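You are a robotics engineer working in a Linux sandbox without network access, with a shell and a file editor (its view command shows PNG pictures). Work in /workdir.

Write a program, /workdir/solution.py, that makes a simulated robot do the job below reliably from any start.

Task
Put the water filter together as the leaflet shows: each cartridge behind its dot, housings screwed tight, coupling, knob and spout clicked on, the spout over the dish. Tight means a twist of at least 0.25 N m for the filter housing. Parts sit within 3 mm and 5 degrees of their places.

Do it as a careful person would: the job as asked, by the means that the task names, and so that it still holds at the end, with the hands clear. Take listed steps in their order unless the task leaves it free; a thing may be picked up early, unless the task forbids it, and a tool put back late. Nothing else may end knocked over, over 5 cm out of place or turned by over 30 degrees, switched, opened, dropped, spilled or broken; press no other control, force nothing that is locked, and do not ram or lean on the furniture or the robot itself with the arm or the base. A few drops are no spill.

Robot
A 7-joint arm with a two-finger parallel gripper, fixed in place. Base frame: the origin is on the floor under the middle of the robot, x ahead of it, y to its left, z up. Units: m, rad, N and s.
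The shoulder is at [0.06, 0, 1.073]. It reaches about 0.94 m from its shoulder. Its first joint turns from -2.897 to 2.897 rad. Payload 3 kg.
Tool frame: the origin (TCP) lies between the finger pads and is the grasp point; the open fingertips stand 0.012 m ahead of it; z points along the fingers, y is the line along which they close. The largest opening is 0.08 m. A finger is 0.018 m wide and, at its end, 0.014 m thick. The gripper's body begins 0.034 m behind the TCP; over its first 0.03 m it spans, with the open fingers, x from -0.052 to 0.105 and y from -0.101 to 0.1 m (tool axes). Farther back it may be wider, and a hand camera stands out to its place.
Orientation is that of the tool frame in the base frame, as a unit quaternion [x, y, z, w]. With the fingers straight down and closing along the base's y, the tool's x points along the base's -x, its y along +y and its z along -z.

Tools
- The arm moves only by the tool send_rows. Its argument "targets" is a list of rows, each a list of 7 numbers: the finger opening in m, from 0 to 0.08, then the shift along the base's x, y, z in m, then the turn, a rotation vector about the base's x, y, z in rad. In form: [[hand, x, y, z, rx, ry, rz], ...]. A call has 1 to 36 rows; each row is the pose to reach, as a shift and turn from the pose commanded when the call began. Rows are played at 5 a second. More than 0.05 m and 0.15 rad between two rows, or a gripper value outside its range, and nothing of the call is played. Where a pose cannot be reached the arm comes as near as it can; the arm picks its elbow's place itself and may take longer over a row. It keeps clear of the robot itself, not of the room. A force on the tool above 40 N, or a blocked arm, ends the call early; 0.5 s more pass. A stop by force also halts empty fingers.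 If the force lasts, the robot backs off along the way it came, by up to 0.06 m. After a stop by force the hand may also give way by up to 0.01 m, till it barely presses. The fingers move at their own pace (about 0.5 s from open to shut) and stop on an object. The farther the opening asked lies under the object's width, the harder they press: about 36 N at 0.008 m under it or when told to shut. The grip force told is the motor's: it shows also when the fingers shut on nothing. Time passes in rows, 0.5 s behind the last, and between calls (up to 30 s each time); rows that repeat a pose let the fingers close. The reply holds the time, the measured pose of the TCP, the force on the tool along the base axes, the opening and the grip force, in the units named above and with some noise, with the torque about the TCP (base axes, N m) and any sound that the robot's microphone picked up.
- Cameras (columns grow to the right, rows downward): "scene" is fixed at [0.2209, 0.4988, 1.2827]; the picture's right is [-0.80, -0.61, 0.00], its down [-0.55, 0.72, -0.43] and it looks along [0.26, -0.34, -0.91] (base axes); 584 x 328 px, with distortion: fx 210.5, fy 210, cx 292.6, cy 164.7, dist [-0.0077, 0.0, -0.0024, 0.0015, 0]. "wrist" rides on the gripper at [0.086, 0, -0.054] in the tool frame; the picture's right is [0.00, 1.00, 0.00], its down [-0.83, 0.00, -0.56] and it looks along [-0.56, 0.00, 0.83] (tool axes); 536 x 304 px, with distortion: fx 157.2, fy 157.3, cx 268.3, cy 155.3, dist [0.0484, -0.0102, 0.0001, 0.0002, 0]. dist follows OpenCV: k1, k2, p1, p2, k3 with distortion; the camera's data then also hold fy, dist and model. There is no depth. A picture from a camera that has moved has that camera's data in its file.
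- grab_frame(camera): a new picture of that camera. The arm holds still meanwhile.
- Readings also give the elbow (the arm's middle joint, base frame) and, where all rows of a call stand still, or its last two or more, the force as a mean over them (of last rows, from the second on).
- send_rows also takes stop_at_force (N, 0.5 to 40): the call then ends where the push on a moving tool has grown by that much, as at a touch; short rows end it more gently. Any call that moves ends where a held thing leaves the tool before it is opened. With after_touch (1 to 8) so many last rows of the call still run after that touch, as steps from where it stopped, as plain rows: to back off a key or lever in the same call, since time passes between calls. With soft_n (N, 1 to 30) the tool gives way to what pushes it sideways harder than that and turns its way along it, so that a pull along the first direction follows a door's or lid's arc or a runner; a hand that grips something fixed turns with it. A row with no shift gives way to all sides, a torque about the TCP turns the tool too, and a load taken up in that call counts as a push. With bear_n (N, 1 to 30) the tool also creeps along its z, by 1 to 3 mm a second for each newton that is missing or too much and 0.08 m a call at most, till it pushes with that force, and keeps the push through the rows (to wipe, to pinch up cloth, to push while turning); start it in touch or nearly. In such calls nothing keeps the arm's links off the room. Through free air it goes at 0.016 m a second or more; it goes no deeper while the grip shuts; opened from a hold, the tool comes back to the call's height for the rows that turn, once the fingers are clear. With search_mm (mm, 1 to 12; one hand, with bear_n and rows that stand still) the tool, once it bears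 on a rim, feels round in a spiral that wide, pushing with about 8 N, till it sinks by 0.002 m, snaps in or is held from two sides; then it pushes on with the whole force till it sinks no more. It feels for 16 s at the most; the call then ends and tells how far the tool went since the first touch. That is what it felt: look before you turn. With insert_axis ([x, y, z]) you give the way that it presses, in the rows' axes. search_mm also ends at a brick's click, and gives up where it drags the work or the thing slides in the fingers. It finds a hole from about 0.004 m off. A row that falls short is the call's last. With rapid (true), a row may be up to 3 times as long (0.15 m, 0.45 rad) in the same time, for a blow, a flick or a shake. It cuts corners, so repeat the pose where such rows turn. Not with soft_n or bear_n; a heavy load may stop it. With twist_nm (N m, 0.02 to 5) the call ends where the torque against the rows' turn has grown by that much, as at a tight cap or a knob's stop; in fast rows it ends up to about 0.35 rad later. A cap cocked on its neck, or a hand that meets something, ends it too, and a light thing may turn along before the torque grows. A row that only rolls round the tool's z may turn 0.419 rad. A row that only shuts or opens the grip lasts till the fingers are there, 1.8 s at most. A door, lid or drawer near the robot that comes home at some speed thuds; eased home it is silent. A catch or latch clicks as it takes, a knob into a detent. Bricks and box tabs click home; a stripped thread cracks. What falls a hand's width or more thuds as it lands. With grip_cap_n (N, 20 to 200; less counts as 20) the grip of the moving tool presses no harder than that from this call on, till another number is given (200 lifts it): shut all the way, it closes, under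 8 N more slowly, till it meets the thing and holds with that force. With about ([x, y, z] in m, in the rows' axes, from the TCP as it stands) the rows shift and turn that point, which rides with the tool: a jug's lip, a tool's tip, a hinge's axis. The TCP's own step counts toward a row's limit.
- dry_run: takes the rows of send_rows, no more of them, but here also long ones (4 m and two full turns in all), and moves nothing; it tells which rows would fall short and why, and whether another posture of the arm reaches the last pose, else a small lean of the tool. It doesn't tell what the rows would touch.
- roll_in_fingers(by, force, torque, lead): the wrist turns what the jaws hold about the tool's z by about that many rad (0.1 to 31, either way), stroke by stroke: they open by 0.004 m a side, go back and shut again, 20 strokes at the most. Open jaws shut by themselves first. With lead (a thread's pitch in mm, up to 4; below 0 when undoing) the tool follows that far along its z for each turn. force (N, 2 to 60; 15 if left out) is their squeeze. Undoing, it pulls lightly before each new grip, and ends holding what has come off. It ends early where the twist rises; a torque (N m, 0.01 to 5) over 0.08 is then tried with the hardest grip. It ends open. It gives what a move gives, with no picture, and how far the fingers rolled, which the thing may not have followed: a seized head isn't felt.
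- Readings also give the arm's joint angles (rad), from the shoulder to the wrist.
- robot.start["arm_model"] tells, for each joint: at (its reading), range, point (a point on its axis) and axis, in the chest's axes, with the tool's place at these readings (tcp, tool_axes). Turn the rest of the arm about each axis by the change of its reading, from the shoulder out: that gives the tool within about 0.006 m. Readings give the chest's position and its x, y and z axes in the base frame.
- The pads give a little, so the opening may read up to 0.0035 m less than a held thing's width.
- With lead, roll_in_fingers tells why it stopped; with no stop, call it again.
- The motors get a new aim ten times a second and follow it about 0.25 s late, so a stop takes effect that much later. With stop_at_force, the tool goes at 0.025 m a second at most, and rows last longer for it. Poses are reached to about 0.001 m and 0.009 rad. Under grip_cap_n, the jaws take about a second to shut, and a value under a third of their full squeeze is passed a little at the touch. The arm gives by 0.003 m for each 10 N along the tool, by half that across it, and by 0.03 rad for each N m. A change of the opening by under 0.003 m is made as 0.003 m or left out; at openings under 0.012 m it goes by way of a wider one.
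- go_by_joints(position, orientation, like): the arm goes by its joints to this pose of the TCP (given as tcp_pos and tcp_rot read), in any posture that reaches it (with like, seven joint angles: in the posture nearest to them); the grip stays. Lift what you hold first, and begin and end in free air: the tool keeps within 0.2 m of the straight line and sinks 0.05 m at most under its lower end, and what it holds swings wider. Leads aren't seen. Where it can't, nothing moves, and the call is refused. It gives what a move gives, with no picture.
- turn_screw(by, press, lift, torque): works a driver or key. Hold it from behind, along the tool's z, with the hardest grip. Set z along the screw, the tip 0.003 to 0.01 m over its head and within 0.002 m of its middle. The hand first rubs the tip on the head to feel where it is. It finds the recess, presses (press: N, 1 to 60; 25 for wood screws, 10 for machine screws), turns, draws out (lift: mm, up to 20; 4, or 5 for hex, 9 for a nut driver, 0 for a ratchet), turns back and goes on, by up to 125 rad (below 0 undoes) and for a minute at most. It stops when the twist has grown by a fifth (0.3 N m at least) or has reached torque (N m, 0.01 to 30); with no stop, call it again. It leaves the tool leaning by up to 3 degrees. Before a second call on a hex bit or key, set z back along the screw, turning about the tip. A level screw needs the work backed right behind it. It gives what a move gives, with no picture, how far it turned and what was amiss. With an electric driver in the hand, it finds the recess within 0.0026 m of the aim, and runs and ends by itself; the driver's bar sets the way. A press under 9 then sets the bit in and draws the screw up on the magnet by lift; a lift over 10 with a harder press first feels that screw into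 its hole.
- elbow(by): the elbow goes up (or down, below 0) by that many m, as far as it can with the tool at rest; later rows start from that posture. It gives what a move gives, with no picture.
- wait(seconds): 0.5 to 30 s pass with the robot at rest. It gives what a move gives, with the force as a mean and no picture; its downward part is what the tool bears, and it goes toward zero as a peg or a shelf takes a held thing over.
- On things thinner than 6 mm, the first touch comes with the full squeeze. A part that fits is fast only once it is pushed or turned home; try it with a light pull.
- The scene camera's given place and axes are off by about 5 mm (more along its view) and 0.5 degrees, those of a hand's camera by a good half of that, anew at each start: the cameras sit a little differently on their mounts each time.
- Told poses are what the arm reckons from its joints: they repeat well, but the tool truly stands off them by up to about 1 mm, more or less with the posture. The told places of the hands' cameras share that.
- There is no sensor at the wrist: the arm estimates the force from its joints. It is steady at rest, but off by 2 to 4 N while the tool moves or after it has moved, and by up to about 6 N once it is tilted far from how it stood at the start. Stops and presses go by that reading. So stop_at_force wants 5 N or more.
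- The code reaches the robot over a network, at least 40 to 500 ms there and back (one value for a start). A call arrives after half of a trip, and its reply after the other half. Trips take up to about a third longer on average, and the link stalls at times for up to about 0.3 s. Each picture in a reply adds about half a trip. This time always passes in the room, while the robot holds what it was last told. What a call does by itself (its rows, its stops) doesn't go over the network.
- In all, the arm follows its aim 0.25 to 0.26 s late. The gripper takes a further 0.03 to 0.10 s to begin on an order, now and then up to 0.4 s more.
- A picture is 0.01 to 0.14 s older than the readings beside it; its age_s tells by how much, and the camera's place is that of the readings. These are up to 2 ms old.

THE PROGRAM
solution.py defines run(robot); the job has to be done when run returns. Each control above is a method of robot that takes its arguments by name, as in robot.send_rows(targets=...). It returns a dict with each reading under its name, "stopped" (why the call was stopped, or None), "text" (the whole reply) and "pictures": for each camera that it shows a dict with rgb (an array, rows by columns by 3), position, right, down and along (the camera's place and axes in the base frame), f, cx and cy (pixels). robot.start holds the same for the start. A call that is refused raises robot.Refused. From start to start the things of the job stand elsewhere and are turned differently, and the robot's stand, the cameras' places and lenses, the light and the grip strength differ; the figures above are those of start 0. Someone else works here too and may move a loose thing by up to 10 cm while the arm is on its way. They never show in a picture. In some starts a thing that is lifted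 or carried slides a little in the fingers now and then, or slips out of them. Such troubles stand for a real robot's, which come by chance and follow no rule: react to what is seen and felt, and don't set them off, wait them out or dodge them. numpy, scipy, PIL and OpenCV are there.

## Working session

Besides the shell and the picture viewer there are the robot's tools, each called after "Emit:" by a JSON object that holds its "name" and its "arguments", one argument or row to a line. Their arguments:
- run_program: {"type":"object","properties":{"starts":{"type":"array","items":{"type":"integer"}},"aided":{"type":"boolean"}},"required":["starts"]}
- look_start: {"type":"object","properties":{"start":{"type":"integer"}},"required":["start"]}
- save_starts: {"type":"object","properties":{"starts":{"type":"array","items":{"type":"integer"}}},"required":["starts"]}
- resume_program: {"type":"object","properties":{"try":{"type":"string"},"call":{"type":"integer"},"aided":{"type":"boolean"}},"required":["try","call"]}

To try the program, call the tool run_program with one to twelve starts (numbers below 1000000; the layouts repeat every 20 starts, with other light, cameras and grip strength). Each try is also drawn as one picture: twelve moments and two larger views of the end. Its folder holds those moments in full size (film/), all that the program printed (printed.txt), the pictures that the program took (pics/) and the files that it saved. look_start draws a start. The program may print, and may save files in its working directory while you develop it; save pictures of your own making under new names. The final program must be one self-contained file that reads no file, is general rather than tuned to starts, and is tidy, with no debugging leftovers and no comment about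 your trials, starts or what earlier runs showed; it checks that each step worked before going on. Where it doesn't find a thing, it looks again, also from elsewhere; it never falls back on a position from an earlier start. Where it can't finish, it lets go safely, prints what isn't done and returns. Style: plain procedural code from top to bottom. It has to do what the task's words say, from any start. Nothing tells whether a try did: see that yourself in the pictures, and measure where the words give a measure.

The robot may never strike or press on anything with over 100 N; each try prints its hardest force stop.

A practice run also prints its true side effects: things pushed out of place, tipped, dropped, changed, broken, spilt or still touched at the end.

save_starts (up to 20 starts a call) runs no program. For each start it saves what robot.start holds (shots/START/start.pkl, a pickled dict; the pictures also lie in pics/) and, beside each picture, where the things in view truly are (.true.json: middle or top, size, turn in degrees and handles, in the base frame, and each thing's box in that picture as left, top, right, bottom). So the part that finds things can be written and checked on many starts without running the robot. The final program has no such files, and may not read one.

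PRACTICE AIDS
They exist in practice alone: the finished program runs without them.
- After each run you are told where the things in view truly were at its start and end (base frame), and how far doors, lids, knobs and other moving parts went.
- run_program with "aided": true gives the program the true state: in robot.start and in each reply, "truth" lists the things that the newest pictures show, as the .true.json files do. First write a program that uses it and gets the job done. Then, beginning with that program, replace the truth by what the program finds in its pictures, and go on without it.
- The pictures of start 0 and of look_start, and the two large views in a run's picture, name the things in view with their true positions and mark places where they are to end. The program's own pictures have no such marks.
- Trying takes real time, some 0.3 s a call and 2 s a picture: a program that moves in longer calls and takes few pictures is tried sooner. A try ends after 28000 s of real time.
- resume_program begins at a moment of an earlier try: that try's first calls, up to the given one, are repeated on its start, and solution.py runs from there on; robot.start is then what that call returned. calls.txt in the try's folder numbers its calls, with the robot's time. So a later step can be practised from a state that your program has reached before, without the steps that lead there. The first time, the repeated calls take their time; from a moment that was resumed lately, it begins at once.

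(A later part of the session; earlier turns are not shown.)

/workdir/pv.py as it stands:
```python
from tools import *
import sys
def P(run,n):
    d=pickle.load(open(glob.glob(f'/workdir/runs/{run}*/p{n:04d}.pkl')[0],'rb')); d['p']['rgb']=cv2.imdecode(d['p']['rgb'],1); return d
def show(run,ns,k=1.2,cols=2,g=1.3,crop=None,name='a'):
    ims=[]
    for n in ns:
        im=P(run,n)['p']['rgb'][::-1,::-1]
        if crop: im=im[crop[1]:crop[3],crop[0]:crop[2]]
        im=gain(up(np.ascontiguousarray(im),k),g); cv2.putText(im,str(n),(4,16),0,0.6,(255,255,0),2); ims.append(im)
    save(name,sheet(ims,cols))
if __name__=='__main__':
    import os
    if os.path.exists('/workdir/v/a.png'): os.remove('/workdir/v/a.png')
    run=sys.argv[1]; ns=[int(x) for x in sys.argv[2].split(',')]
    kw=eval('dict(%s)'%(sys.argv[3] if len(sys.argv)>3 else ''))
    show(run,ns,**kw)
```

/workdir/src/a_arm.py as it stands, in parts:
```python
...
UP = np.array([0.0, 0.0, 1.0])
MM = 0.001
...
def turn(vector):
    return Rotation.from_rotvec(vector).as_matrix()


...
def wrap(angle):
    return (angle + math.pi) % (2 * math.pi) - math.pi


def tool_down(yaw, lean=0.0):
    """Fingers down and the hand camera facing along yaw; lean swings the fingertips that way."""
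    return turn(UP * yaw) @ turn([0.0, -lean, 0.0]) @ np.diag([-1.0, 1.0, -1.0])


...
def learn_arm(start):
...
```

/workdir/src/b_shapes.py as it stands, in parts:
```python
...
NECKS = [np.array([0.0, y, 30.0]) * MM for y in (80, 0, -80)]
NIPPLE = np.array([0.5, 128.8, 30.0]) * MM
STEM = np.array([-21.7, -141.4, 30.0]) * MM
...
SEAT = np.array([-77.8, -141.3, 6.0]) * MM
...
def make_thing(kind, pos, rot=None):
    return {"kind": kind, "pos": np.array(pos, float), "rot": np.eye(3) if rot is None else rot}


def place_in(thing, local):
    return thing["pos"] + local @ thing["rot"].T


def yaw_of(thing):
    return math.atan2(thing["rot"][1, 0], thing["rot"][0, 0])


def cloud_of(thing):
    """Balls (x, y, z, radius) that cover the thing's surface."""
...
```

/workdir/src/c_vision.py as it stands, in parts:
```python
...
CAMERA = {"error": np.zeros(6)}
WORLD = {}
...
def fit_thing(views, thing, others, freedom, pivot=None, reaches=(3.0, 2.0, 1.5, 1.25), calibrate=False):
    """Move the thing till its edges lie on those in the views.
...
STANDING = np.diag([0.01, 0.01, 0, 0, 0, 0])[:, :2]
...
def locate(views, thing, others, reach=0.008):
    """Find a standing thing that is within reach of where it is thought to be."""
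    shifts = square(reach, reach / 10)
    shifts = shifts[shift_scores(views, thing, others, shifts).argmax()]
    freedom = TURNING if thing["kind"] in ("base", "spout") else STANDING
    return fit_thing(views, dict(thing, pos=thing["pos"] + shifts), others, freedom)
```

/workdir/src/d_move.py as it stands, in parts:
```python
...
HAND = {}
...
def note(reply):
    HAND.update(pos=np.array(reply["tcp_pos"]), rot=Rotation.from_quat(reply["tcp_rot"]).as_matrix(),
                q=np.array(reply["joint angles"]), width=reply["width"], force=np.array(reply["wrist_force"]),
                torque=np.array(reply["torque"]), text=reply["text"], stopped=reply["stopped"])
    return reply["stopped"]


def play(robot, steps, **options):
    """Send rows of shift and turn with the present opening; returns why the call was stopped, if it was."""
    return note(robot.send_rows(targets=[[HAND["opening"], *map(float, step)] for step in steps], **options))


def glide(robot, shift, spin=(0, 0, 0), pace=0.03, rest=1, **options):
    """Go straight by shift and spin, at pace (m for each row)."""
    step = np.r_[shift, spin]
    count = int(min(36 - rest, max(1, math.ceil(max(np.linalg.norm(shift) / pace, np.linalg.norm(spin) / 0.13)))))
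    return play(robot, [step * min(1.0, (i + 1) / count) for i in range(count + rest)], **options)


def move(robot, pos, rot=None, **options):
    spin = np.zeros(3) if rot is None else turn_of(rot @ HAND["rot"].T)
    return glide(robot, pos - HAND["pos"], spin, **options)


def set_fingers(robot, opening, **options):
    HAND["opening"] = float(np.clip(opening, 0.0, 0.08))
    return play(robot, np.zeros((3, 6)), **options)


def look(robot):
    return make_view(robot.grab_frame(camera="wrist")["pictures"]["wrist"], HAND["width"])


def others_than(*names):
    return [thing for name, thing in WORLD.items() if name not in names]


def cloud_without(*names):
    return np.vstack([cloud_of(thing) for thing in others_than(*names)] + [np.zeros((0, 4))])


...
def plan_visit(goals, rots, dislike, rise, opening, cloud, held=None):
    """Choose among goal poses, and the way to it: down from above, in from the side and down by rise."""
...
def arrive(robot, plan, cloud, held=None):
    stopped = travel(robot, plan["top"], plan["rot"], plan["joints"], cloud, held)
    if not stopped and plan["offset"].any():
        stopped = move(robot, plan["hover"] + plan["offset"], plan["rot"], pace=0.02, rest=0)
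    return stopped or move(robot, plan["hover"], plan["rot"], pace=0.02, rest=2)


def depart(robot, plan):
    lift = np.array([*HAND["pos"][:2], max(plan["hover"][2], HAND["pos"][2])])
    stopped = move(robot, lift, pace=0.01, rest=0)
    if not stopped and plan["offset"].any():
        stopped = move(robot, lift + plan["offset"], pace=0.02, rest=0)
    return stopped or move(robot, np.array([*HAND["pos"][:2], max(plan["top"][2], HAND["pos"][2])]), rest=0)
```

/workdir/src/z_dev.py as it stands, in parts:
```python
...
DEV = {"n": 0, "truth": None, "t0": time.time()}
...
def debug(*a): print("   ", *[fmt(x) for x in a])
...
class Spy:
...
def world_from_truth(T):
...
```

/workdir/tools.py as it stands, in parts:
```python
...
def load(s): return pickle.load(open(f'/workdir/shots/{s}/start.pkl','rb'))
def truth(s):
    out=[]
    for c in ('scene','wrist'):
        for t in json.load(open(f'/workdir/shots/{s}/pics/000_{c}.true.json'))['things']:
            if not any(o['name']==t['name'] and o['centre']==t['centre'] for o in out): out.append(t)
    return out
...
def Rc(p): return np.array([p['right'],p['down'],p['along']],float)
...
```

View /workdir/v/a.png

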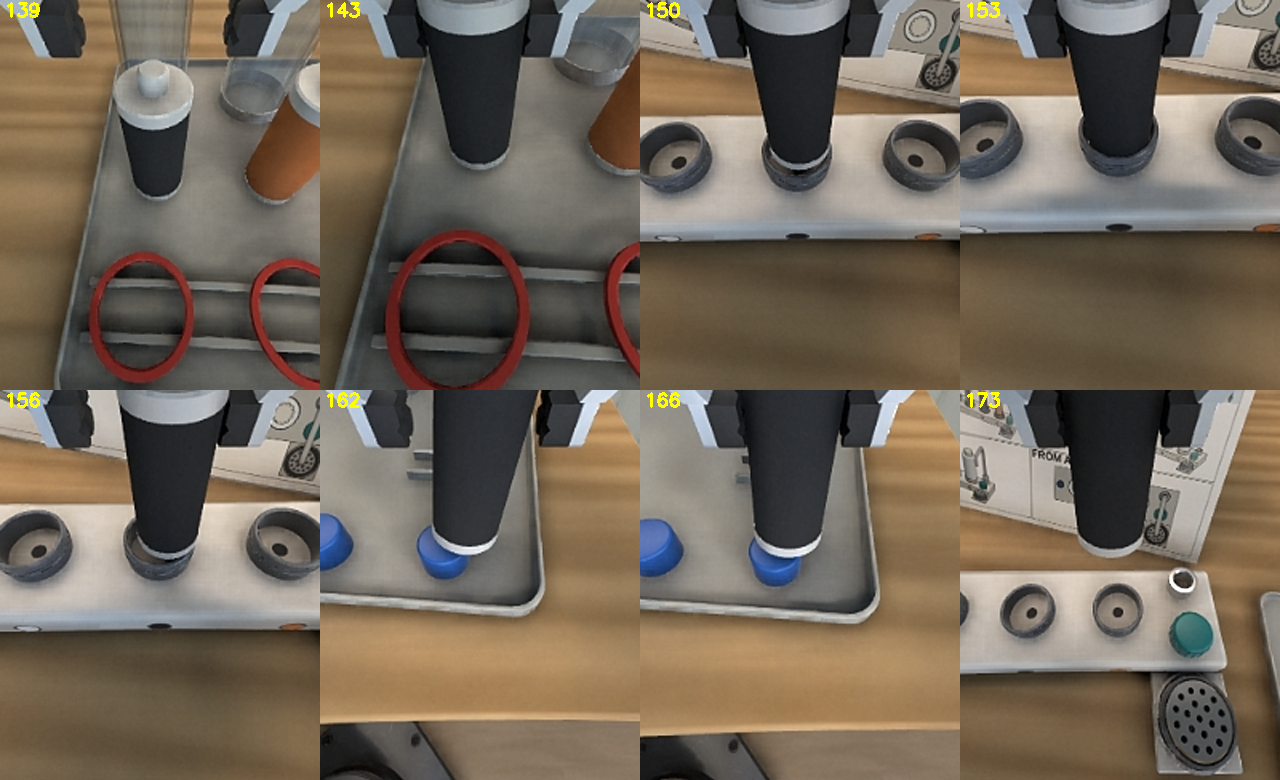

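```bash
cd /workdir; python3 - <<'E'
from pv import *
for n in (139,143,148,150,153,156,162,166,173,184,187):
    d=P('006',n); p=d['p']
    told=Rc(p).T; tool=told@d['axes'].T; tcp=np.array(p['position'])-tool@d['at']
    for t in d['truth'] or []:
        if 'carbon' in t['name']: print(n,np.round(tcp,4),d['width'],{k:v for k,v in t.items() if k not in('name','box')})
E
python3 pv.py 006 143,153,156,162 "k=4,cols=2,crop=(188,10,348,130)"; grep -n -E '^#(14[1-9]|15[0-8]) ' runs/006_start0/printed.txt | cut -c1-400
```

```text
139 [0.3771 0.5437 0.8474] 0.0539 {'centre': [0.376, 0.544, 0.775], 'size': [0.036, 0.036, 0.102], 'yaw': -2.0, 'tilt': 0, 'foot_top_z': [0.724, 0.826]}
143 [0.3762 0.5466 0.8037] 0.0352 {'centre': [0.376, 0.545, 0.775], 'size': [0.036, 0.036, 0.102], 'yaw': -2.0, 'tilt': 1, 'foot_top_z': [0.724, 0.827]}
148 [0.4958 0.1584 0.852 ] 0.0352 {'centre': [0.495, 0.157, 0.824], 'size': [0.036, 0.036, 0.102], 'yaw': 1.0, 'tilt': 1, 'foot_top_z': [0.772, 0.875]}
150 [0.4947 0.1568 0.8528] 0.0352 {'centre': [0.494, 0.156, 0.824], 'size': [0.036, 0.036, 0.102], 'yaw': 1.0, 'tilt': 1, 'foot_top_z': [0.773, 0.876]}
153 [0.4957 0.1582 0.8295] 0.0352 {'centre': [0.495, 0.157, 0.801], 'size': [0.036, 0.036, 0.102], 'yaw': 1.0, 'tilt': 1, 'foot_top_z': [0.75, 0.853]}
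156 [0.4954 0.1586 0.8494] 0.0472 {'centre': [0.496, 0.151, 0.821], 'size': [0.036, 0.036, 0.102], 'yaw': 1.0, 'tilt': 1, 'foot_top_z': [0.77, 0.872]}
162 [ 0.3175 -0.2608  0.8084] 0.045 {'centre': [0.319, -0.262, 0.792], 'size': [0.036, 0.036, 0.102], 'yaw': -3.0, 'tilt': 11, 'foot_top_z': [0.737, 0.846]}
166 [ 0.3206 -0.2519  0.8092] 0.035 {'centre': [0.322, -0.251, 0.792], 'size': [0.036, 0.036, 0.102], 'yaw': -5.0, 'tilt': 10, 'foot_top_z': [0.738, 0.846]}
173 [0.5143 0.0787 0.9405] 0.035 {'centre': [0.516, 0.079, 0.923], 'size': [0.036, 0.036, 0.102], 'yaw': -1.0, 'tilt': 11, 'foot_top_z': [0.869, 0.977]}
184 [0.5129 0.0788 0.8409] 0.0348 {'centre': [0.514, 0.079, 0.824], 'size': [0.036, 0.036, 0.102], 'yaw': -1.0, 'tilt': 11, 'foot_top_z': [0.77, 0.877]}
187 [0.513  0.0791 0.8607] 0.0467 {'centre': [0.52, 0.08, 0.805], 'size': [0.036, 0.036, 0.102], 'yaw': -5.0, 'tilt': 27, 'foot_top_z': [0.75, 0.861]}
243:#141 send_ {'stop_at_force': 8} t247 p[0.3764, 0.5466, 0.8038] F[-1.2, -0.4, -0.4] T[0.08, -0.23, 0.04] w0.0539 q mean force: [-1.39, 0.14, -1.05]
244:#142 send_  t249 p[0.3763, 0.5466, 0.8039] F[-1.4, 1.2, -1.4] T[-0.1, -0.23, 0.01] w0.0352 q mean force: [-1.3, 1.01, -1.2]
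245:#143 look
246:#144 send_  t251 p[0.3757, 0.5461, 0.848] F[-0.9, 1.4, -1.7] T[-0.12, -0.06, -0.05] w0.0352 q 
247:#145 send_  t253 p[0.3763, 0.5463, 0.9954] F[-0.4, 1.1, -4.9] T[-0.18, -0.01, 0.02] w0.0352 q 
251:#146 go_by  t256 p[0.4962, 0.1607, 0.9886] F[-2.5, 0.5, -3.4] T[0.03, -0.28, -0.07] w0.0352 q[0.3, -0.1, 0.0, 2.5, -0.0, 0.8, 0.3] 
252:#147 send_  t260 p[0.4958, 0.1582, 0.852] F[-2.7, 0.2, -1.9] T[0.03, -0.36, 0.06] w0.0352 q mean force: [-2.66, 0.4, -2.04]
253:#148 look
257:#149 send_  t262 p[0.4946, 0.1572, 0.8527] F[-1.1, 0.9, -1.2] T[0.01, -0.18, -0.02] w0.0352 q mean force: [-1.23, 0.82, -1.31]
258:#150 look
262:#151 send_  t264 p[0.4948, 0.1584, 0.8523] F[-1.9, -0.8, -3.7] T[0.03, -0.24, -0.01] w0.0352 q mean force: [-1.68, -0.29, -2.87]
264:#152 send_ {'stop_at_force': 6} t267 p[0.4959, 0.1583, 0.8295] F[-1.1, 0.5, -1.8] T[-0.03, -0.09, -0.05] w0.0352 q stopped in row 10: the force on the tool changed by as much as was asked; the commanded pose now lies on the row's line, as far along as the tool got
266:#153 look
267:#154 send_  t269 p[0.4959, 0.1585, 0.8294] F[0.1, 2.4, -2.9] T[-0.03, -0.02, -0.05] w0.0471 q mean force: [-0.11, 2.12, -2.84]
268:#155 send_  t271 p[0.4953, 0.1584, 0.8496] F[-2.2, 1.1, -2.8] T[-0.06, -0.3, -0.07] w0.0472 q 
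269:#156 look
271:#157 send_  t272 p[0.4954, 0.1584, 0.852] F[-1.3, 0.4, -1.8] T[-0.07, -0.27, -0.01] w0.0472 q 
272:#158 send_  t274 p[0.4953, 0.1588, 0.9893] F[-2.2, 0.6, -3.7] T[-0.1, -0.21, -0.08] w0.0472 q 
```

View /workdir/v/a.png

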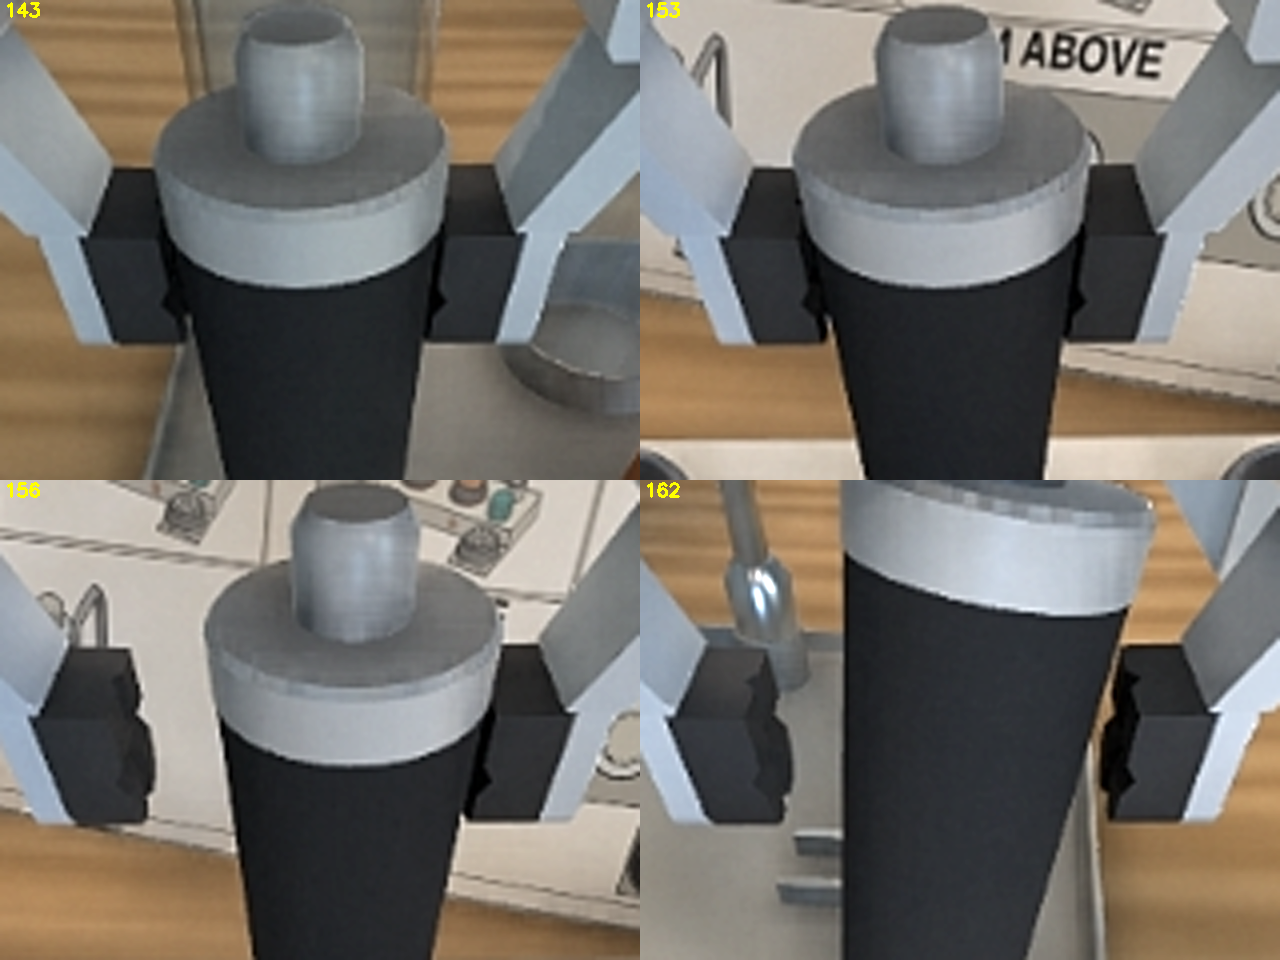

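```bash
cd /workdir; sed -n 148,157p runs/006_start0/calls.txt | cut -c1-200; cat > solution.py <<'E'
import numpy as np
def run(robot):
    print(robot.start.keys())
    def rows(o,n=3,z=0,**k):
        r=robot.send_rows(targets=[[o,0,0,z*min(1,(i+1)/max(n-1,1)),0,0,0] for i in range(n)],**k)
        t=[t for t in robot.grab_frame(camera="wrist")["truth"] if "carbon" in t["name"] or "base" in t["name"]]
        print(o,z,r["tcp_pos"],r["wrist_force"],r["width"],r["gripper_force"],[(a["centre"],a["tilt"]) for a in t], r["text"].split("\n")[-1][:100])
    rows(0.0472); rows(0.0472,10); rows(0.06); rows(0.08); rows(0.08,5,0.02)
E
```

```text
148 260.0 s grab_frame
149 261.8 s send_rows
150 262.2 s grab_frame
151 264.0 s send_rows
152 267.0 s send_rows
153 267.4 s grab_frame
154 269.3 s send_rows
155 270.8 s send_rows
156 271.2 s grab_frame
157 272.5 s send_rows
```

Emit:
{"name": "resume_program", "arguments": {
  "try": "006_start0",
  "call": 152,
  "aided": true
}}

```text
start 0: the program ran to its end; ended at 280 s after 10 calls; force stops 0; side effects: none; picture: runs/007_start0/film.png
truly, at the start (base frame, m): water filter base middle [0.464, 0.142, 0.744], turned -86.0 degrees; housing seal middle [0.297, 0.552, 0.734], turned -2.0 degrees; sediment cartridge middle [0.371, 0.384, 0.775], turned -2.0 degrees; cartridge cap middle [0.318, -0.104, 0.733], turned -5.0 degrees; housing seal middle [0.294, 0.467, 0.734], turned -2.0 degrees; carbon cartridge middle [0.376, 0.544, 0.775], turned -2.0 degrees; cartridge cap middle [0.312, -0.174, 0.733], turned -5.0 degrees; housing seal middle [0.291, 0.382, 0.734], turned -2.0 degrees; ceramic cartridge middle [0.374, 0.464, 0.775], turned -2.0 degrees; cartridge cap middle [0.306, -0.243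, 0.733], turned -5.0 degrees; drip dish middle [0.392, -0.12, 0.733], turned -5.0 degrees; drip grille middle [0.382, -0.24, 0.736], turned -5.0 degrees; filter housing middle [0.457, 0.546, 0.79], turned -2.0 degrees; filter housing middle [0.453, 0.461, 0.79], turned -2.0 degrees; filter housing middle [0.45, 0.376, 0.79], turned -2.0 degrees; inlet coupling middle [0.471, -0.112, 0.738], turned -5.0 degrees
truly, at the end (base frame, m): water filter base middle [0.465, 0.142, 0.744], turned -87.0 degrees; housing seal middle [0.297, 0.552, 0.734], turned -2.0 degrees; sediment cartridge middle [0.371, 0.384, 0.775], turned -2.0 degrees; cartridge cap middle [0.318, -0.104, 0.733], turned -5.0 degrees; housing seal middle [0.293, 0.468, 0.734], turned -3.0 degrees; carbon cartridge middle [0.497, 0.157, 0.801], turned 3.0 degrees; cartridge cap middle [0.312, -0.174, 0.733], turned -5.0 degrees; housing seal middle [0.291, 0.382, 0.734], turned -2.0 degrees; ceramic cartridge middle [0.374, 0.464, 0.775], turned -2.0 degrees; cartridge cap middle [0.306, -0.243, 0.733], turned -5.0 degrees; drip dish middle [0.427, 0.011, 0.737], turned 45.0 degrees; drip grille middle [0.427, 0.011, 0.746], turned -105.0 degrees; filter housing middle [0.457, 0.546, 0.79], turned -2.0 degrees; filter housing middle [0.453, 0.461, 0.79], turned -2.0 degrees; filter housing middle [0.45, 0.376, 0.79], turned -2.0 degrees; inlet coupling middle [0.489, 0.286, 0.764], turned 88.0 degrees
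dict_keys(['stopped', 'text', 'clock', 'tcp_pos', 'tcp_rot', 'wrist_force', 'torque', 'width', 'gripper_force', 'joint angles', 'elbow', "joints allow a turn about the tool's z of", 'chest position', 'chest axes', 'stopped in row 10', 'truth', 'pictures', 'arm_model'])
0.0472 0 [0.4956, 0.1585, 0.8296] [-1.7, 1.0, -2.2] 0.0471 0.0 [([0.465, 0.142, 0.744], 0), ([0.496, 0.153, 0.802], 3)] chest axes: [[1.0, 0.0, 0.0], [0.0, 1.0, 0.0], [0.0, 0.0, 1.0]]
0.0472 0 [0.4956, 0.1585, 0.8295] [-1.7, 1.1, -2.3] 0.0471 0.1 [([0.465, 0.142, 0.744], 0), ([0.496, 0.153, 0.802], 3)] chest axes: [[1.0, 0.0, 0.0], [0.0, 1.0, 0.0], [0.0, 0.0, 1.0]]
0.06 0 [0.4958, 0.1587, 0.8296] [-0.4, 0.3, -3.5] 0.06 0.0 [([0.465, 0.142, 0.744], 0), ([0.498, 0.162, 0.802], 6)] chest axes: [[1.0, 0.0, 0.0], [0.0, 1.0, 0.0], [0.0, 0.0, 1.0]]
0.08 0 [0.4956, 0.1585, 0.8295] [-2.2, -0.4, -2.5] 0.08 0.1 [([0.465, 0.142, 0.744], 0), ([0.497, 0.157, 0.801], 0)] chest axes: [[1.0, 0.0, 0.0], [0.0, 1.0, 0.0], [0.0, 0.0, 1.0]]
0.08 0.02 [0.4953, 0.1583, 0.8496] [-1.9, 1.5, -2.9] 0.08 0.1 [([0.465, 0.142, 0.744], 0), ([0.497, 0.157, 0.801], 0)] chest axes: [[1.0, 0.0, 0.0], [0.0, 1.0, 0.0], [0.0, 0.0, 1.0]]
```

```bash
cd /workdir; python3 pv.py 006 116,120 "k=3,cols=2,crop=(168,20,368,200)"; grep -n -E '^#(11[7-9]|12[12]) ' runs/006_start0/printed.txt | cut -c1-300; python3 - <<'E'
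from pv import *
for n in (116,120,125):
    d=P('006',n)
    for t in d['truth'] or []:
        if 'seal' in t['name']: print(n,{k:v for k,v in t.items() if k not in('name','box')})
E
```

```text
202:#117 send_  t207 p[0.2924, 0.4694, 0.7538] F[-1.1, 2.7, -2.1] T[-0.28, -0.14, 0.03] w0.0723 q 
203:#118 send_ {'stop_at_force': 8} t209 p[0.2929, 0.469, 0.7446] F[-2.8, -0.7, -1.6] T[0.14, -0.38, -0.08] w0.0723 q mean force: [-2.55, -0.45, -1.78]
204:#119 send_  t212 p[0.2929, 0.469, 0.7447] F[-1.6, 0.9, -1.8] T[-0.01, -0.24, -0.06] w0.05 q mean force: [-1.83, 0.83, -1.61]
206:#121 send_  t214 p[0.2923, 0.4685, 0.7734] F[-0.8, 2.8, -0.2] T[-0.18, -0.16, -0.04] w0.0499 q 
207:#122 send_  t216 p[0.2933, 0.4688, 0.9273] F[-2.6, 1.0, -2.7] T[-0.08, -0.25, -0.05] w0.0499 q 
116 {'centre': [0.297, 0.552, 0.734], 'size': [0.054, 0.054, 0.004], 'yaw': -2.0, 'tilt': 0, 'foot_top_z': [0.732, 0.736]}
116 {'centre': [0.294, 0.467, 0.734], 'size': [0.054, 0.054, 0.004], 'yaw': -2.0, 'tilt': 0, 'foot_top_z': [0.732, 0.736]}
116 {'centre': [0.291, 0.382, 0.734], 'size': [0.054, 0.054, 0.004], 'yaw': -2.0, 'tilt': 0, 'foot_top_z': [0.732, 0.736]}
120 {'centre': [0.297, 0.552, 0.734], 'size': [0.054, 0.054, 0.004], 'yaw': -2.0, 'tilt': 0, 'foot_top_z': [0.732, 0.736]}
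120 {'centre': [0.294, 0.468, 0.734], 'size': [0.054, 0.054, 0.004], 'yaw': -2.0, 'tilt': 0, 'foot_top_z': [0.732, 0.736]}
120 {'centre': [0.291, 0.382, 0.734], 'size': [0.054, 0.054, 0.004], 'yaw': -2.0, 'tilt': 0, 'foot_top_z': [0.732, 0.736]}
125 {'centre': [0.297, 0.552, 0.734], 'size': [0.054, 0.054, 0.004], 'yaw': -2.0, 'tilt': 0, 'foot_top_z': [0.732, 0.736]}
125 {'centre': [0.293, 0.468, 0.734], 'size': [0.054, 0.054, 0.004], 'yaw': -3.0, 'tilt': 0, 'foot_top_z': [0.732, 0.736]}
125 {'centre': [0.291, 0.382, 0.734], 'size': [0.054, 0.054, 0.004], 'yaw': -2.0, 'tilt': 0, 'foot_top_z': [0.732, 0.736]}
```

View /workdir/v/a.png

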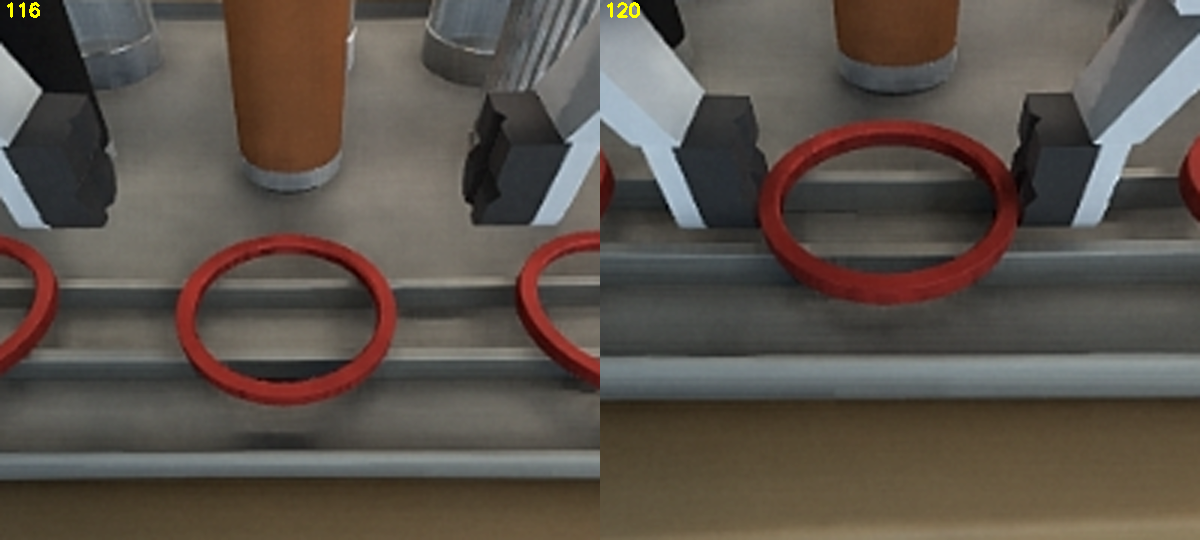

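```bash
cd /workdir; cat > hx.py <<'E'
import numpy as np, pickle, cv2
S={"n":0}
def mk(robot,names):
    def rows(o,d=(0,0,0),n=3,rest=2,pic=True,spin=(0,0,0),**k):
        v=np.r_[d,spin]
        r=robot.send_rows(targets=[[o,*map(float,v*min(1,(i+1)/n))] for i in range(n+rest)],**k)
        return rep(r,(o,d,k),pic)
    def rep(r,what,pic=True):
        S["n"]+=1; t=[]
        if pic:
            g=robot.grab_frame(camera="wrist"); p=dict(g["pictures"]["wrist"]); p["rgb"]=cv2.imencode(".png",p["rgb"])[1]
            pickle.dump(dict(p=p,truth=g.get("truth"),width=r["width"]),open("p%04d.pkl"%S["n"],"wb"))
            t=[(a["name"][-6:],a["centre"],a["size"] if "seal" in a["name"] else "",a["yaw"],a["tilt"]) for a in g.get("truth",[]) if any(x in a["name"] for x in names) and np.hypot(*(np.array(a["centre"])-r["tcp_pos"])[:2])<(0.3 if "base" in a["name"] else 0.05)]
        extra=" | ".join(l[:230] for l in r["text"].split("\n") if not l.startswith(("clock","tcp_","wrist_force","torque","width","gripper_force","joint","elbow","chest","mean force","stops so far")))
        print(S["n"],what,"t%.0f"%r["clock"],r["tcp_pos"],r["wrist_force"],"T",r["torque"][2],"w",r["width"],r["gripper_force"],t,extra)
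        return r
    return rows,rep
E
cat hx.py - > solution.py <<'E'
def run(robot):
    rows,rep=mk(robot,["seal"])
    rows(0.0723,(0,0,-0.006),6,stop_at_force=8)
    for o in (0.056,0.052,0.049,0.045,0.04): rows(o)
    rows(0.04,(0,0,0.02))
E
```

```text
(no output)
```

Emit:
{"name": "resume_program", "arguments": {
  "try": "006_start0",
  "call": 118,
  "aided": true
}}

```text
start 0: the program ran to its end; ended at 228 s after 14 calls; force stops 0; side effects: none; picture: runs/008_start0/film.png
truly, at the start (base frame, m): water filter base middle [0.464, 0.142, 0.744], turned -86.0 degrees; housing seal middle [0.297, 0.552, 0.734], turned -2.0 degrees; sediment cartridge middle [0.371, 0.384, 0.775], turned -2.0 degrees; cartridge cap middle [0.318, -0.104, 0.733], turned -5.0 degrees; housing seal middle [0.294, 0.467, 0.734], turned -2.0 degrees; carbon cartridge middle [0.376, 0.544, 0.775], turned -2.0 degrees; cartridge cap middle [0.312, -0.174, 0.733], turned -5.0 degrees; housing seal middle [0.291, 0.382, 0.734], turned -2.0 degrees; ceramic cartridge middle [0.374, 0.464, 0.775], turned -2.0 degrees; cartridge cap middle [0.306, -0.243, 0.733], turned -5.0 degrees; drip dish middle [0.392, -0.12, 0.733], turned -5.0 degrees; drip grille middle [0.382, -0.24, 0.736], turned -5.0 degrees; filter housing middle [0.457, 0.546, 0.79], turned -2.0 degrees; filter housing middle [0.453, 0.461, 0.79], turned -2.0 degrees; filter housing middle [0.45, 0.376, 0.79], turned -2.0 degrees; inlet coupling middle [0.471, -0.112, 0.738], turned -5.0 degrees
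truly, at the end (base frame, m): water filter base middle [0.465, 0.142, 0.744], turned -87.0 degrees; housing seal middle [0.297, 0.552, 0.734], turned -2.0 degrees; sediment cartridge middle [0.371, 0.384, 0.775], turned -2.0 degrees; housing seal middle [0.294, 0.468, 0.734], turned -4.0 degrees; carbon cartridge middle [0.376, 0.544, 0.775], turned -2.0 degrees; housing seal middle [0.291, 0.382, 0.734], turned -2.0 degrees; ceramic cartridge middle [0.374, 0.464, 0.775], turned -2.0 degrees; drip dish middle [0.427, 0.011, 0.737], turned 45.0 degrees; drip grille middle [0.427, 0.011, 0.746], turned -105.0 degrees; filter housing middle [0.457, 0.546, 0.79], turned -2.0 degrees; filter housing middle [0.453, 0.461, 0.79], turned -2.0 degrees; filter housing middle [0.45, 0.376, 0.79], turned -2.0 degrees; inlet coupling middle [0.489, 0.286, 0.764], turned 88.0 degrees; tap knob middle [0.483, 0.015, 0.762], turned -96.0 degrees; tap spout middle [0.45, -0.186, 0.81], turned -95.0 degrees; housing tray middle [0.379, 0.464, 0.726], turned -92.0 degrees
1 (0.0723, (0, 0, -0.006), {'stop_at_force': 8}) t211 [0.2928, 0.4688, 0.7388] [-3.6, -0.2, -2.0] T 0.02 w 0.0723 0.1 [('g seal', [0.294, 0.467, 0.734], [0.054, 0.054, 0.004], -2.0, 0)] 
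2 (0.056, (0, 0, 0), {}) t214 [0.2928, 0.4688, 0.7388] [-3.6, -0.4, -1.9] T -0.02 w 0.0563 0.1 [('g seal', [0.294, 0.467, 0.734], [0.054, 0.054, 0.004], -2.0, 0)] 
3 (0.052, (0, 0, 0), {}) t217 [0.2928, 0.4688, 0.7388] [-3.7, -0.2, -1.8] T -0.01 w 0.0518 0.3 [('g seal', [0.294, 0.468, 0.734], [0.054, 0.054, 0.004], -2.0, 0)] 
4 (0.049, (0, 0, 0), {}) t219 [0.2928, 0.4688, 0.7388] [-3.7, -0.3, -1.9] T 0.0 w 0.0492 1.5 [('g seal', [0.294, 0.468, 0.734], [0.054, 0.054, 0.004], -2.0, 0)] 
5 (0.045, (0, 0, 0), {}) t222 [0.2928, 0.4688, 0.7388] [-3.8, -0.2, -1.9] T -0.02 w 0.0442 0.8 [('g seal', [0.294, 0.468, 0.734], [0.054, 0.054, 0.004], -2.0, 0)] 
6 (0.04, (0, 0, 0), {}) t225 [0.2928, 0.4688, 0.7388] [-3.7, -0.2, -1.7] T 0.0 w 0.0405 1.3 [('g seal', [0.294, 0.468, 0.734], [0.054, 0.054, 0.004], -2.0, 0)] 
7 (0.04, (0, 0, 0.02), {}) t227 [0.293, 0.4694, 0.7584] [-1.1, 0.5, -3.4] T -0.12 w 0.0401 0.1 [('g seal', [0.294, 0.468, 0.734], [0.054, 0.054, 0.004], -4.0, 0)]
```

```bash
cd /workdir; python3 pv.py 008 1,2,3,4,5,6,7 "k=2,cols=3,crop=(168,20,368,160)"
```

```text
(no output)
```

View /workdir/v/a.png

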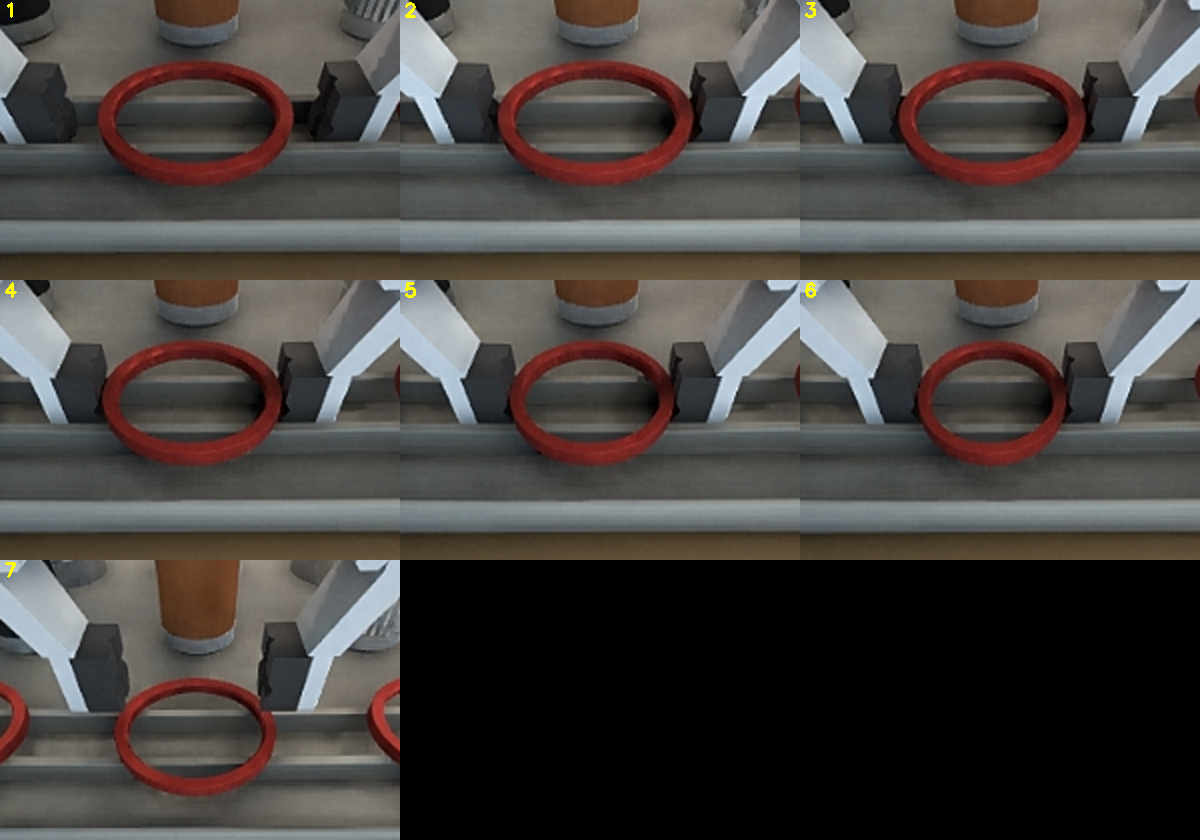

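```bash
cd /workdir; cat hx.py - > solution.py <<'E'
def run(robot):
    rows,rep=mk(robot,["seal"])
    rows(0.0723,(0.001,0.023,0.012),3,pic=False)
    rows(0.022)
    r=rows(0.022,(0,0,-0.03),20,stop_at_force=8)
    rows(0.022,(0,0,0.7395-r["tcp_pos"][2]),3)
    rows(0.0)
    rows(0.0,(0,0,0.02))
    rows(0.0,(0,0,0.15),8)
E
```

```text
(no output)
```

Emit:
{"name": "resume_program", "arguments": {
  "try": "006_start0",
  "call": 118,
  "aided": true
}}

```text
start 0: the program ran to its end; ended at 230 s after 13 calls; force stops 0; side effects: filter seal1 is still touched; picture: runs/009_start0/film.png
truly, at the start (base frame, m): water filter base middle [0.464, 0.142, 0.744], turned -86.0 degrees; housing seal middle [0.297, 0.552, 0.734], turned -2.0 degrees; sediment cartridge middle [0.371, 0.384, 0.775], turned -2.0 degrees; cartridge cap middle [0.318, -0.104, 0.733], turned -5.0 degrees; housing seal middle [0.294, 0.467, 0.734], turned -2.0 degrees; carbon cartridge middle [0.376, 0.544, 0.775], turned -2.0 degrees; cartridge cap middle [0.312, -0.174, 0.733], turned -5.0 degrees; housing seal middle [0.291, 0.382, 0.734], turned -2.0 degrees; ceramic cartridge middle [0.374, 0.464, 0.775], turned -2.0 degrees; cartridge cap middle [0.306, -0.243, 0.733], turned -5.0 degrees; drip dish middle [0.392, -0.12, 0.733], turned -5.0 degrees; drip grille middle [0.382, -0.24, 0.736], turned -5.0 degrees; filter housing middle [0.457, 0.546, 0.79], turned -2.0 degrees; filter housing middle [0.453, 0.461, 0.79], turned -2.0 degrees; filter housing middle [0.45, 0.376, 0.79], turned -2.0 degrees; inlet coupling middle [0.471, -0.112, 0.738], turned -5.0 degrees
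truly, at the end (base frame, m): water filter base middle [0.465, 0.142, 0.744], turned -87.0 degrees; housing seal middle [0.297, 0.554, 0.734], turned -2.0 degrees; sediment cartridge middle [0.371, 0.384, 0.775], turned -2.0 degrees; cartridge cap middle [0.318, -0.104, 0.733], turned -5.0 degrees; housing seal middle [0.294, 0.467, 0.904], turned -2.0 degrees; carbon cartridge middle [0.376, 0.544, 0.775], turned -2.0 degrees; cartridge cap middle [0.312, -0.174, 0.733], turned -5.0 degrees; housing seal middle [0.291, 0.382, 0.734], turned -2.0 degrees; ceramic cartridge middle [0.374, 0.464, 0.775], turned -2.0 degrees; cartridge cap middle [0.306, -0.243, 0.733], turned -5.0 degrees; drip dish middle [0.427, 0.011, 0.737], turned 45.0 degrees; drip grille middle [0.427, 0.011, 0.746], turned -105.0 degrees; filter housing middle [0.457, 0.546, 0.79], turned -2.0 degrees; filter housing middle [0.453, 0.461, 0.79], turned -2.0 degrees; filter housing middle [0.45, 0.376, 0.79], turned -2.0 degrees; inlet coupling middle [0.489, 0.286, 0.764], turned 88.0 degrees
1 (0.0723, (0.001, 0.023, 0.012), {}) t211 [0.2943, 0.4918, 0.7565] [-1.8, 0.7, -0.9] T 0.0 w 0.0723 0.1 [] 
2 (0.022, (0, 0, 0), {}) t213 [0.2943, 0.4918, 0.7566] [-1.8, 0.8, -0.9] T -0.01 w 0.0217 0.0 [('g seal', [0.294, 0.468, 0.734], [0.054, 0.054, 0.004], -2.0, 0)] 
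3 (0.022, (0, 0, -0.03), {'stop_at_force': 8}) t218 [0.294, 0.4928, 0.7366] [-2.5, 0.5, -1.4] T 0.01 w 0.0216 0.1 [('g seal', [0.294, 0.468, 0.734], [0.054, 0.054, 0.004], -2.0, 0)] stopped in row 17: the force on the tool changed by as much as was asked; the commanded pose now lies on the row's line, as far along as the tool got
4 (0.022, (0, 0, 0.0029000000000000137), {}) t220 [0.2941, 0.4926, 0.7392] [-2.6, 0.5, -3.1] T -0.05 w 0.0217 0.0 [('g seal', [0.294, 0.468, 0.734], [0.054, 0.054, 0.004], -2.0, 0)] 
5 (0.0, (0, 0, 0), {}) t223 [0.2941, 0.4926, 0.7392] [-2.7, 0.6, -3.1] T -0.06 w 0.0043 37.0 [('g seal', [0.294, 0.468, 0.734], [0.054, 0.054, 0.004], -2.0, 0)] 
6 (0.0, (0, 0, 0.02), {}) t225 [0.2932, 0.4922, 0.7592] [-2.9, -0.9, -2.7] T 0.0 w 0.0043 35.3 [('g seal', [0.293, 0.467, 0.754], [0.054, 0.054, 0.004], -2.0, 0)] 
7 (0.0, (0, 0, 0.15), {}) t229 [0.2944, 0.4921, 0.9092] [-3.0, 1.9, -1.9] T -0.12 w 0.0043 36.0 [('g seal', [0.294, 0.467, 0.904], [0.054, 0.054, 0.004], -2.0, 0)]
```

```bash
cd /workdir; python3 pv.py 009 2,3,4,5,6,7 "k=2,cols=3,crop=(168,20,368,160)"
```

```text
(no output)
```

View /workdir/v/a.png

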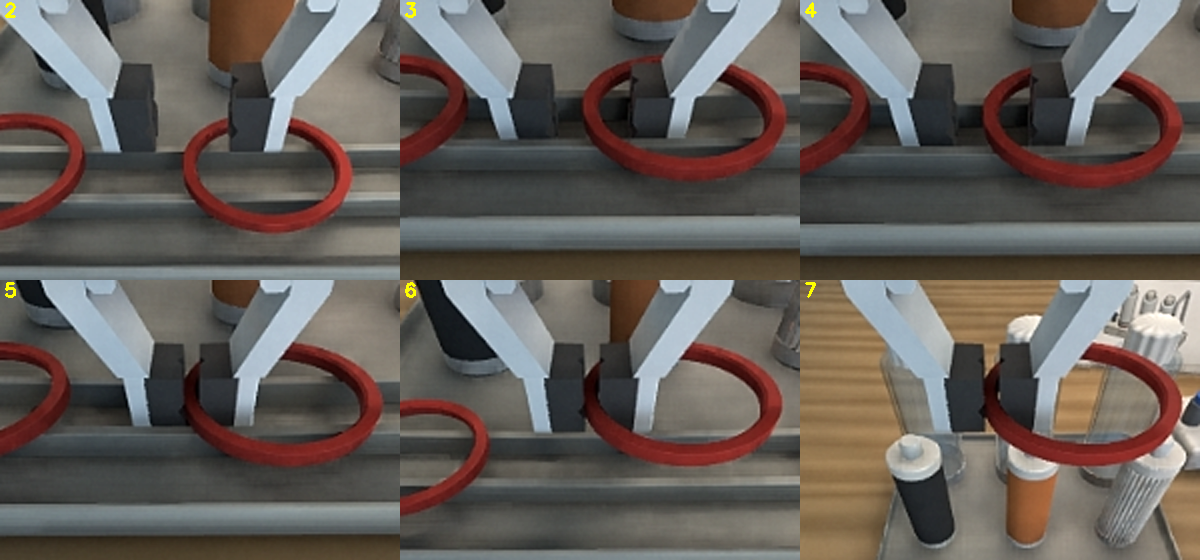

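```bash
cd /workdir; cat > exp2.py <<'E'

GRIP = {"dish": (20, 56), "grille": (14, 48), "knob": (17, 31), "coupling": (17, 20), "seal": (10, 4), "cap": (15, 28),
        "sediment": (80, 36), "carbon": (80, 36), "ceramic": (80, 36), "housing": (122, 35)}
YAWS = np.arange(24) * math.pi / 12
def tr(*names):
    debug("truth", [(t["name"][-7:], t["centre"], t["yaw"], t["tilt"]) for t in DEV["truth"] if any(n in t["name"] for n in names) and (np.hypot(*(np.array(t["centre"]) - HAND["pos"])[:2]) < 0.06 or "base" in t["name"])])
def pick(robot, name, yaws=YAWS, close=0.0):
    print("== pick", name)
    thing = WORLD[name]; h, w = np.array(GRIP[thing["kind"]]) * MM; op = min(0.08, w + 0.018)
    cloud = cloud_without(name)
    rots = np.array([tool_down(y) for y in yaws]); off = h * UP + (0.0245 * rots[:, :, 1] if thing["kind"] == "seal" else 0 * rots[:, 1]); goals = thing["pos"] + off
    rise = max(0.03, cloud_of(thing)[:, 2].max() + 0.022 - goals[0, 2])
    plan = plan_visit(goals, rots, np.zeros(len(rots)), rise, op, cloud); off = off[plan["choice"]]
    debug("plan", plan["cost"], np.degrees(yaws[plan["choice"]]), plan["offset"], plan["final"], plan["joints"])
    HAND["opening"] = op; set_fingers(robot, op)
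    arrive(robot, plan, cloud); debug("q", HAND["q"])
    v = look(robot); t, sh = locate([v], thing, others_than(name)); debug("found", (t["pos"] - thing["pos"]) * 1e3, sh)
    move(robot, t["pos"] + off + 0.01 * UP, plan["rot"], pace=0.01, rest=1)
    move(robot, t["pos"] + off, plan["rot"], pace=0.004, rest=2, stop_at_force=8)
    set_fingers(robot, close)
    v = look(robot)
    held = make_thing(thing["kind"], (t["pos"] - HAND["pos"]) @ HAND["rot"], HAND["rot"].T); HAND["held"] = held
    del WORLD[name]
    depart(robot, dict(plan, top=plan["top"] + UP * (h - 0.012)))
    return held
def bring(robot, held, local, above):
    base = WORLD["base"]; target = place_in(base, local); cloud = cloud_without()
    rots = np.array([tool_down(y + yaw_of(base)) for y in YAWS]); goals = target - rots @ held["pos"]
    plan = plan_visit(goals, rots, 0.3 * wrap(YAWS) ** 2, above, HAND["width"] + 0.008, cloud, held)
    debug("plan", plan["cost"], np.degrees(YAWS[plan["choice"]]), plan["offset"], plan["final"], plan["joints"])
    arrive(robot, plan, cloud, held)
    for i in range(3):
        v = look(robot)
        t = make_thing(held["kind"], v["tcp"] + v["tool"] @ held["pos"], v["tool"] @ held["rot"])
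        b, sh = locate([v], base, others_than("base") + [t], 0.004); debug("base", (b["pos"] - base["pos"]) * 1e3, np.degrees(yaw_of(b)), sh); WORLD["base"] = base = b
        t2, sh = fit_thing([v], t, others_than(), STANDING); debug("held", (t2["pos"] - t["pos"]) @ v["tool"] * 1e3, sh)
        d = (place_in(base, local) - t2["pos"]); debug("miss", d * 1e3); tr(held["kind"], "base")
        if np.linalg.norm(d[:2]) < 0.0004: break
        glide(robot, d * [1, 1, 0], rest=2)
    return plan, d[2]
def drop(robot, name, held, local, plan, more=0.03):
    look(robot)
    set_fingers(robot, HAND["width"] + more); HAND["held"] = None
    WORLD[name] = make_thing(held["kind"], place_in(WORLD["base"], local))
    glide(robot, UP * 0.02, pace=0.01); v = look(robot); tr(held["kind"], "base")
    t, sh = fit_thing([v], WORLD[name], others_than(name), np.eye(6)[:, :3] * 0.01); debug("placed", (t["pos"] - WORLD[name]["pos"]) * 1e3, sh)
    depart(robot, plan)
def fitin(robot, name, local, above, push=0, **kw):
    held = pick(robot, name, **kw); print("== place", name)
    plan, dz = bring(robot, held, local, above); z0 = HAND["pos"][2] + dz; debug("expect z", z0)
    glide(robot, UP * (dz - 0.003), pace=0.003, rest=2, stop_at_force=8); debug("left", (HAND["pos"][2] - z0) * 1e3)
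    if push:
        for i in range(3):
            play(robot, np.zeros((8, 6)), bear_n=push * (i + 1) / 3); debug("left", (HAND["pos"][2] - z0) * 1e3)
        glide(robot, UP * push * 0.0003, rest=2); debug("left", (HAND["pos"][2] - z0) * 1e3)
    drop(robot, name, held, local, plan)
def setup(robot):
    robot = Spy(robot); learn_arm(robot.start); note(robot.start); HAND["opening"] = robot.start["width"]
    CAMERA["at"] = np.array(CAM_AT); CAMERA["axes"] = np.array(CAM_AXES)
    world_from_truth(TRUTH0)
    CAMERA["error"] = np.r_[np.array([-1.1, -1.8, 5.7]) * MM, np.radians([-0.29, 0.29, 0.09])]
    b = WORLD["base"]; b["pos"] = np.array([0.4963, 0.1588, 0.72]); b["rot"] = turn(UP * math.radians(3.65))
    for n, l in (("dish", SEAT), ("knob", STEM), ("coupling", NIPPLE), ("grille", SEAT + 0.014 * UP)): WORLD[n]["pos"] = place_in(b, l)
    return robot
E
python3 - <<'E'
import sys; sys.path.insert(0,'/workdir')
from pv import *
d=P('006',116)
s=load(0); T=truth(0)
open('/workdir/consts.py','w').write('\nCAM_AT=%r\nCAM_AXES=%r\nTRUTH0=%r\n'%(d['at'].tolist(),d['axes'].tolist(),[{k:t[k] for k in('name','centre','foot_top_z','yaw')} for t in T]))
print([t['name'] for t in T])
E
cat src/[a-d]_*.py src/z_dev.py consts.py exp2.py - > solution.py <<'E'
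def run(robot):
    robot = setup(robot)
    name = min((n for n in WORLD if "seal" in n), key=lambda n: abs(WORLD[n]["pos"][1] - 0.467))
    held = pick(robot, name, yaws=np.radians([-2.0]))
    plan, dz = bring(robot, held, NECKS[1], 0.022)
E
```

```text
['water filter base', 'housing seal', 'sediment cartridge', 'cartridge cap', 'housing seal', 'carbon cartridge', 'cartridge cap', 'housing seal', 'ceramic cartridge', 'cartridge cap', 'drip dish', 'drip grille', 'filter housing', 'filter housing', 'filter housing', 'inlet coupling']
```

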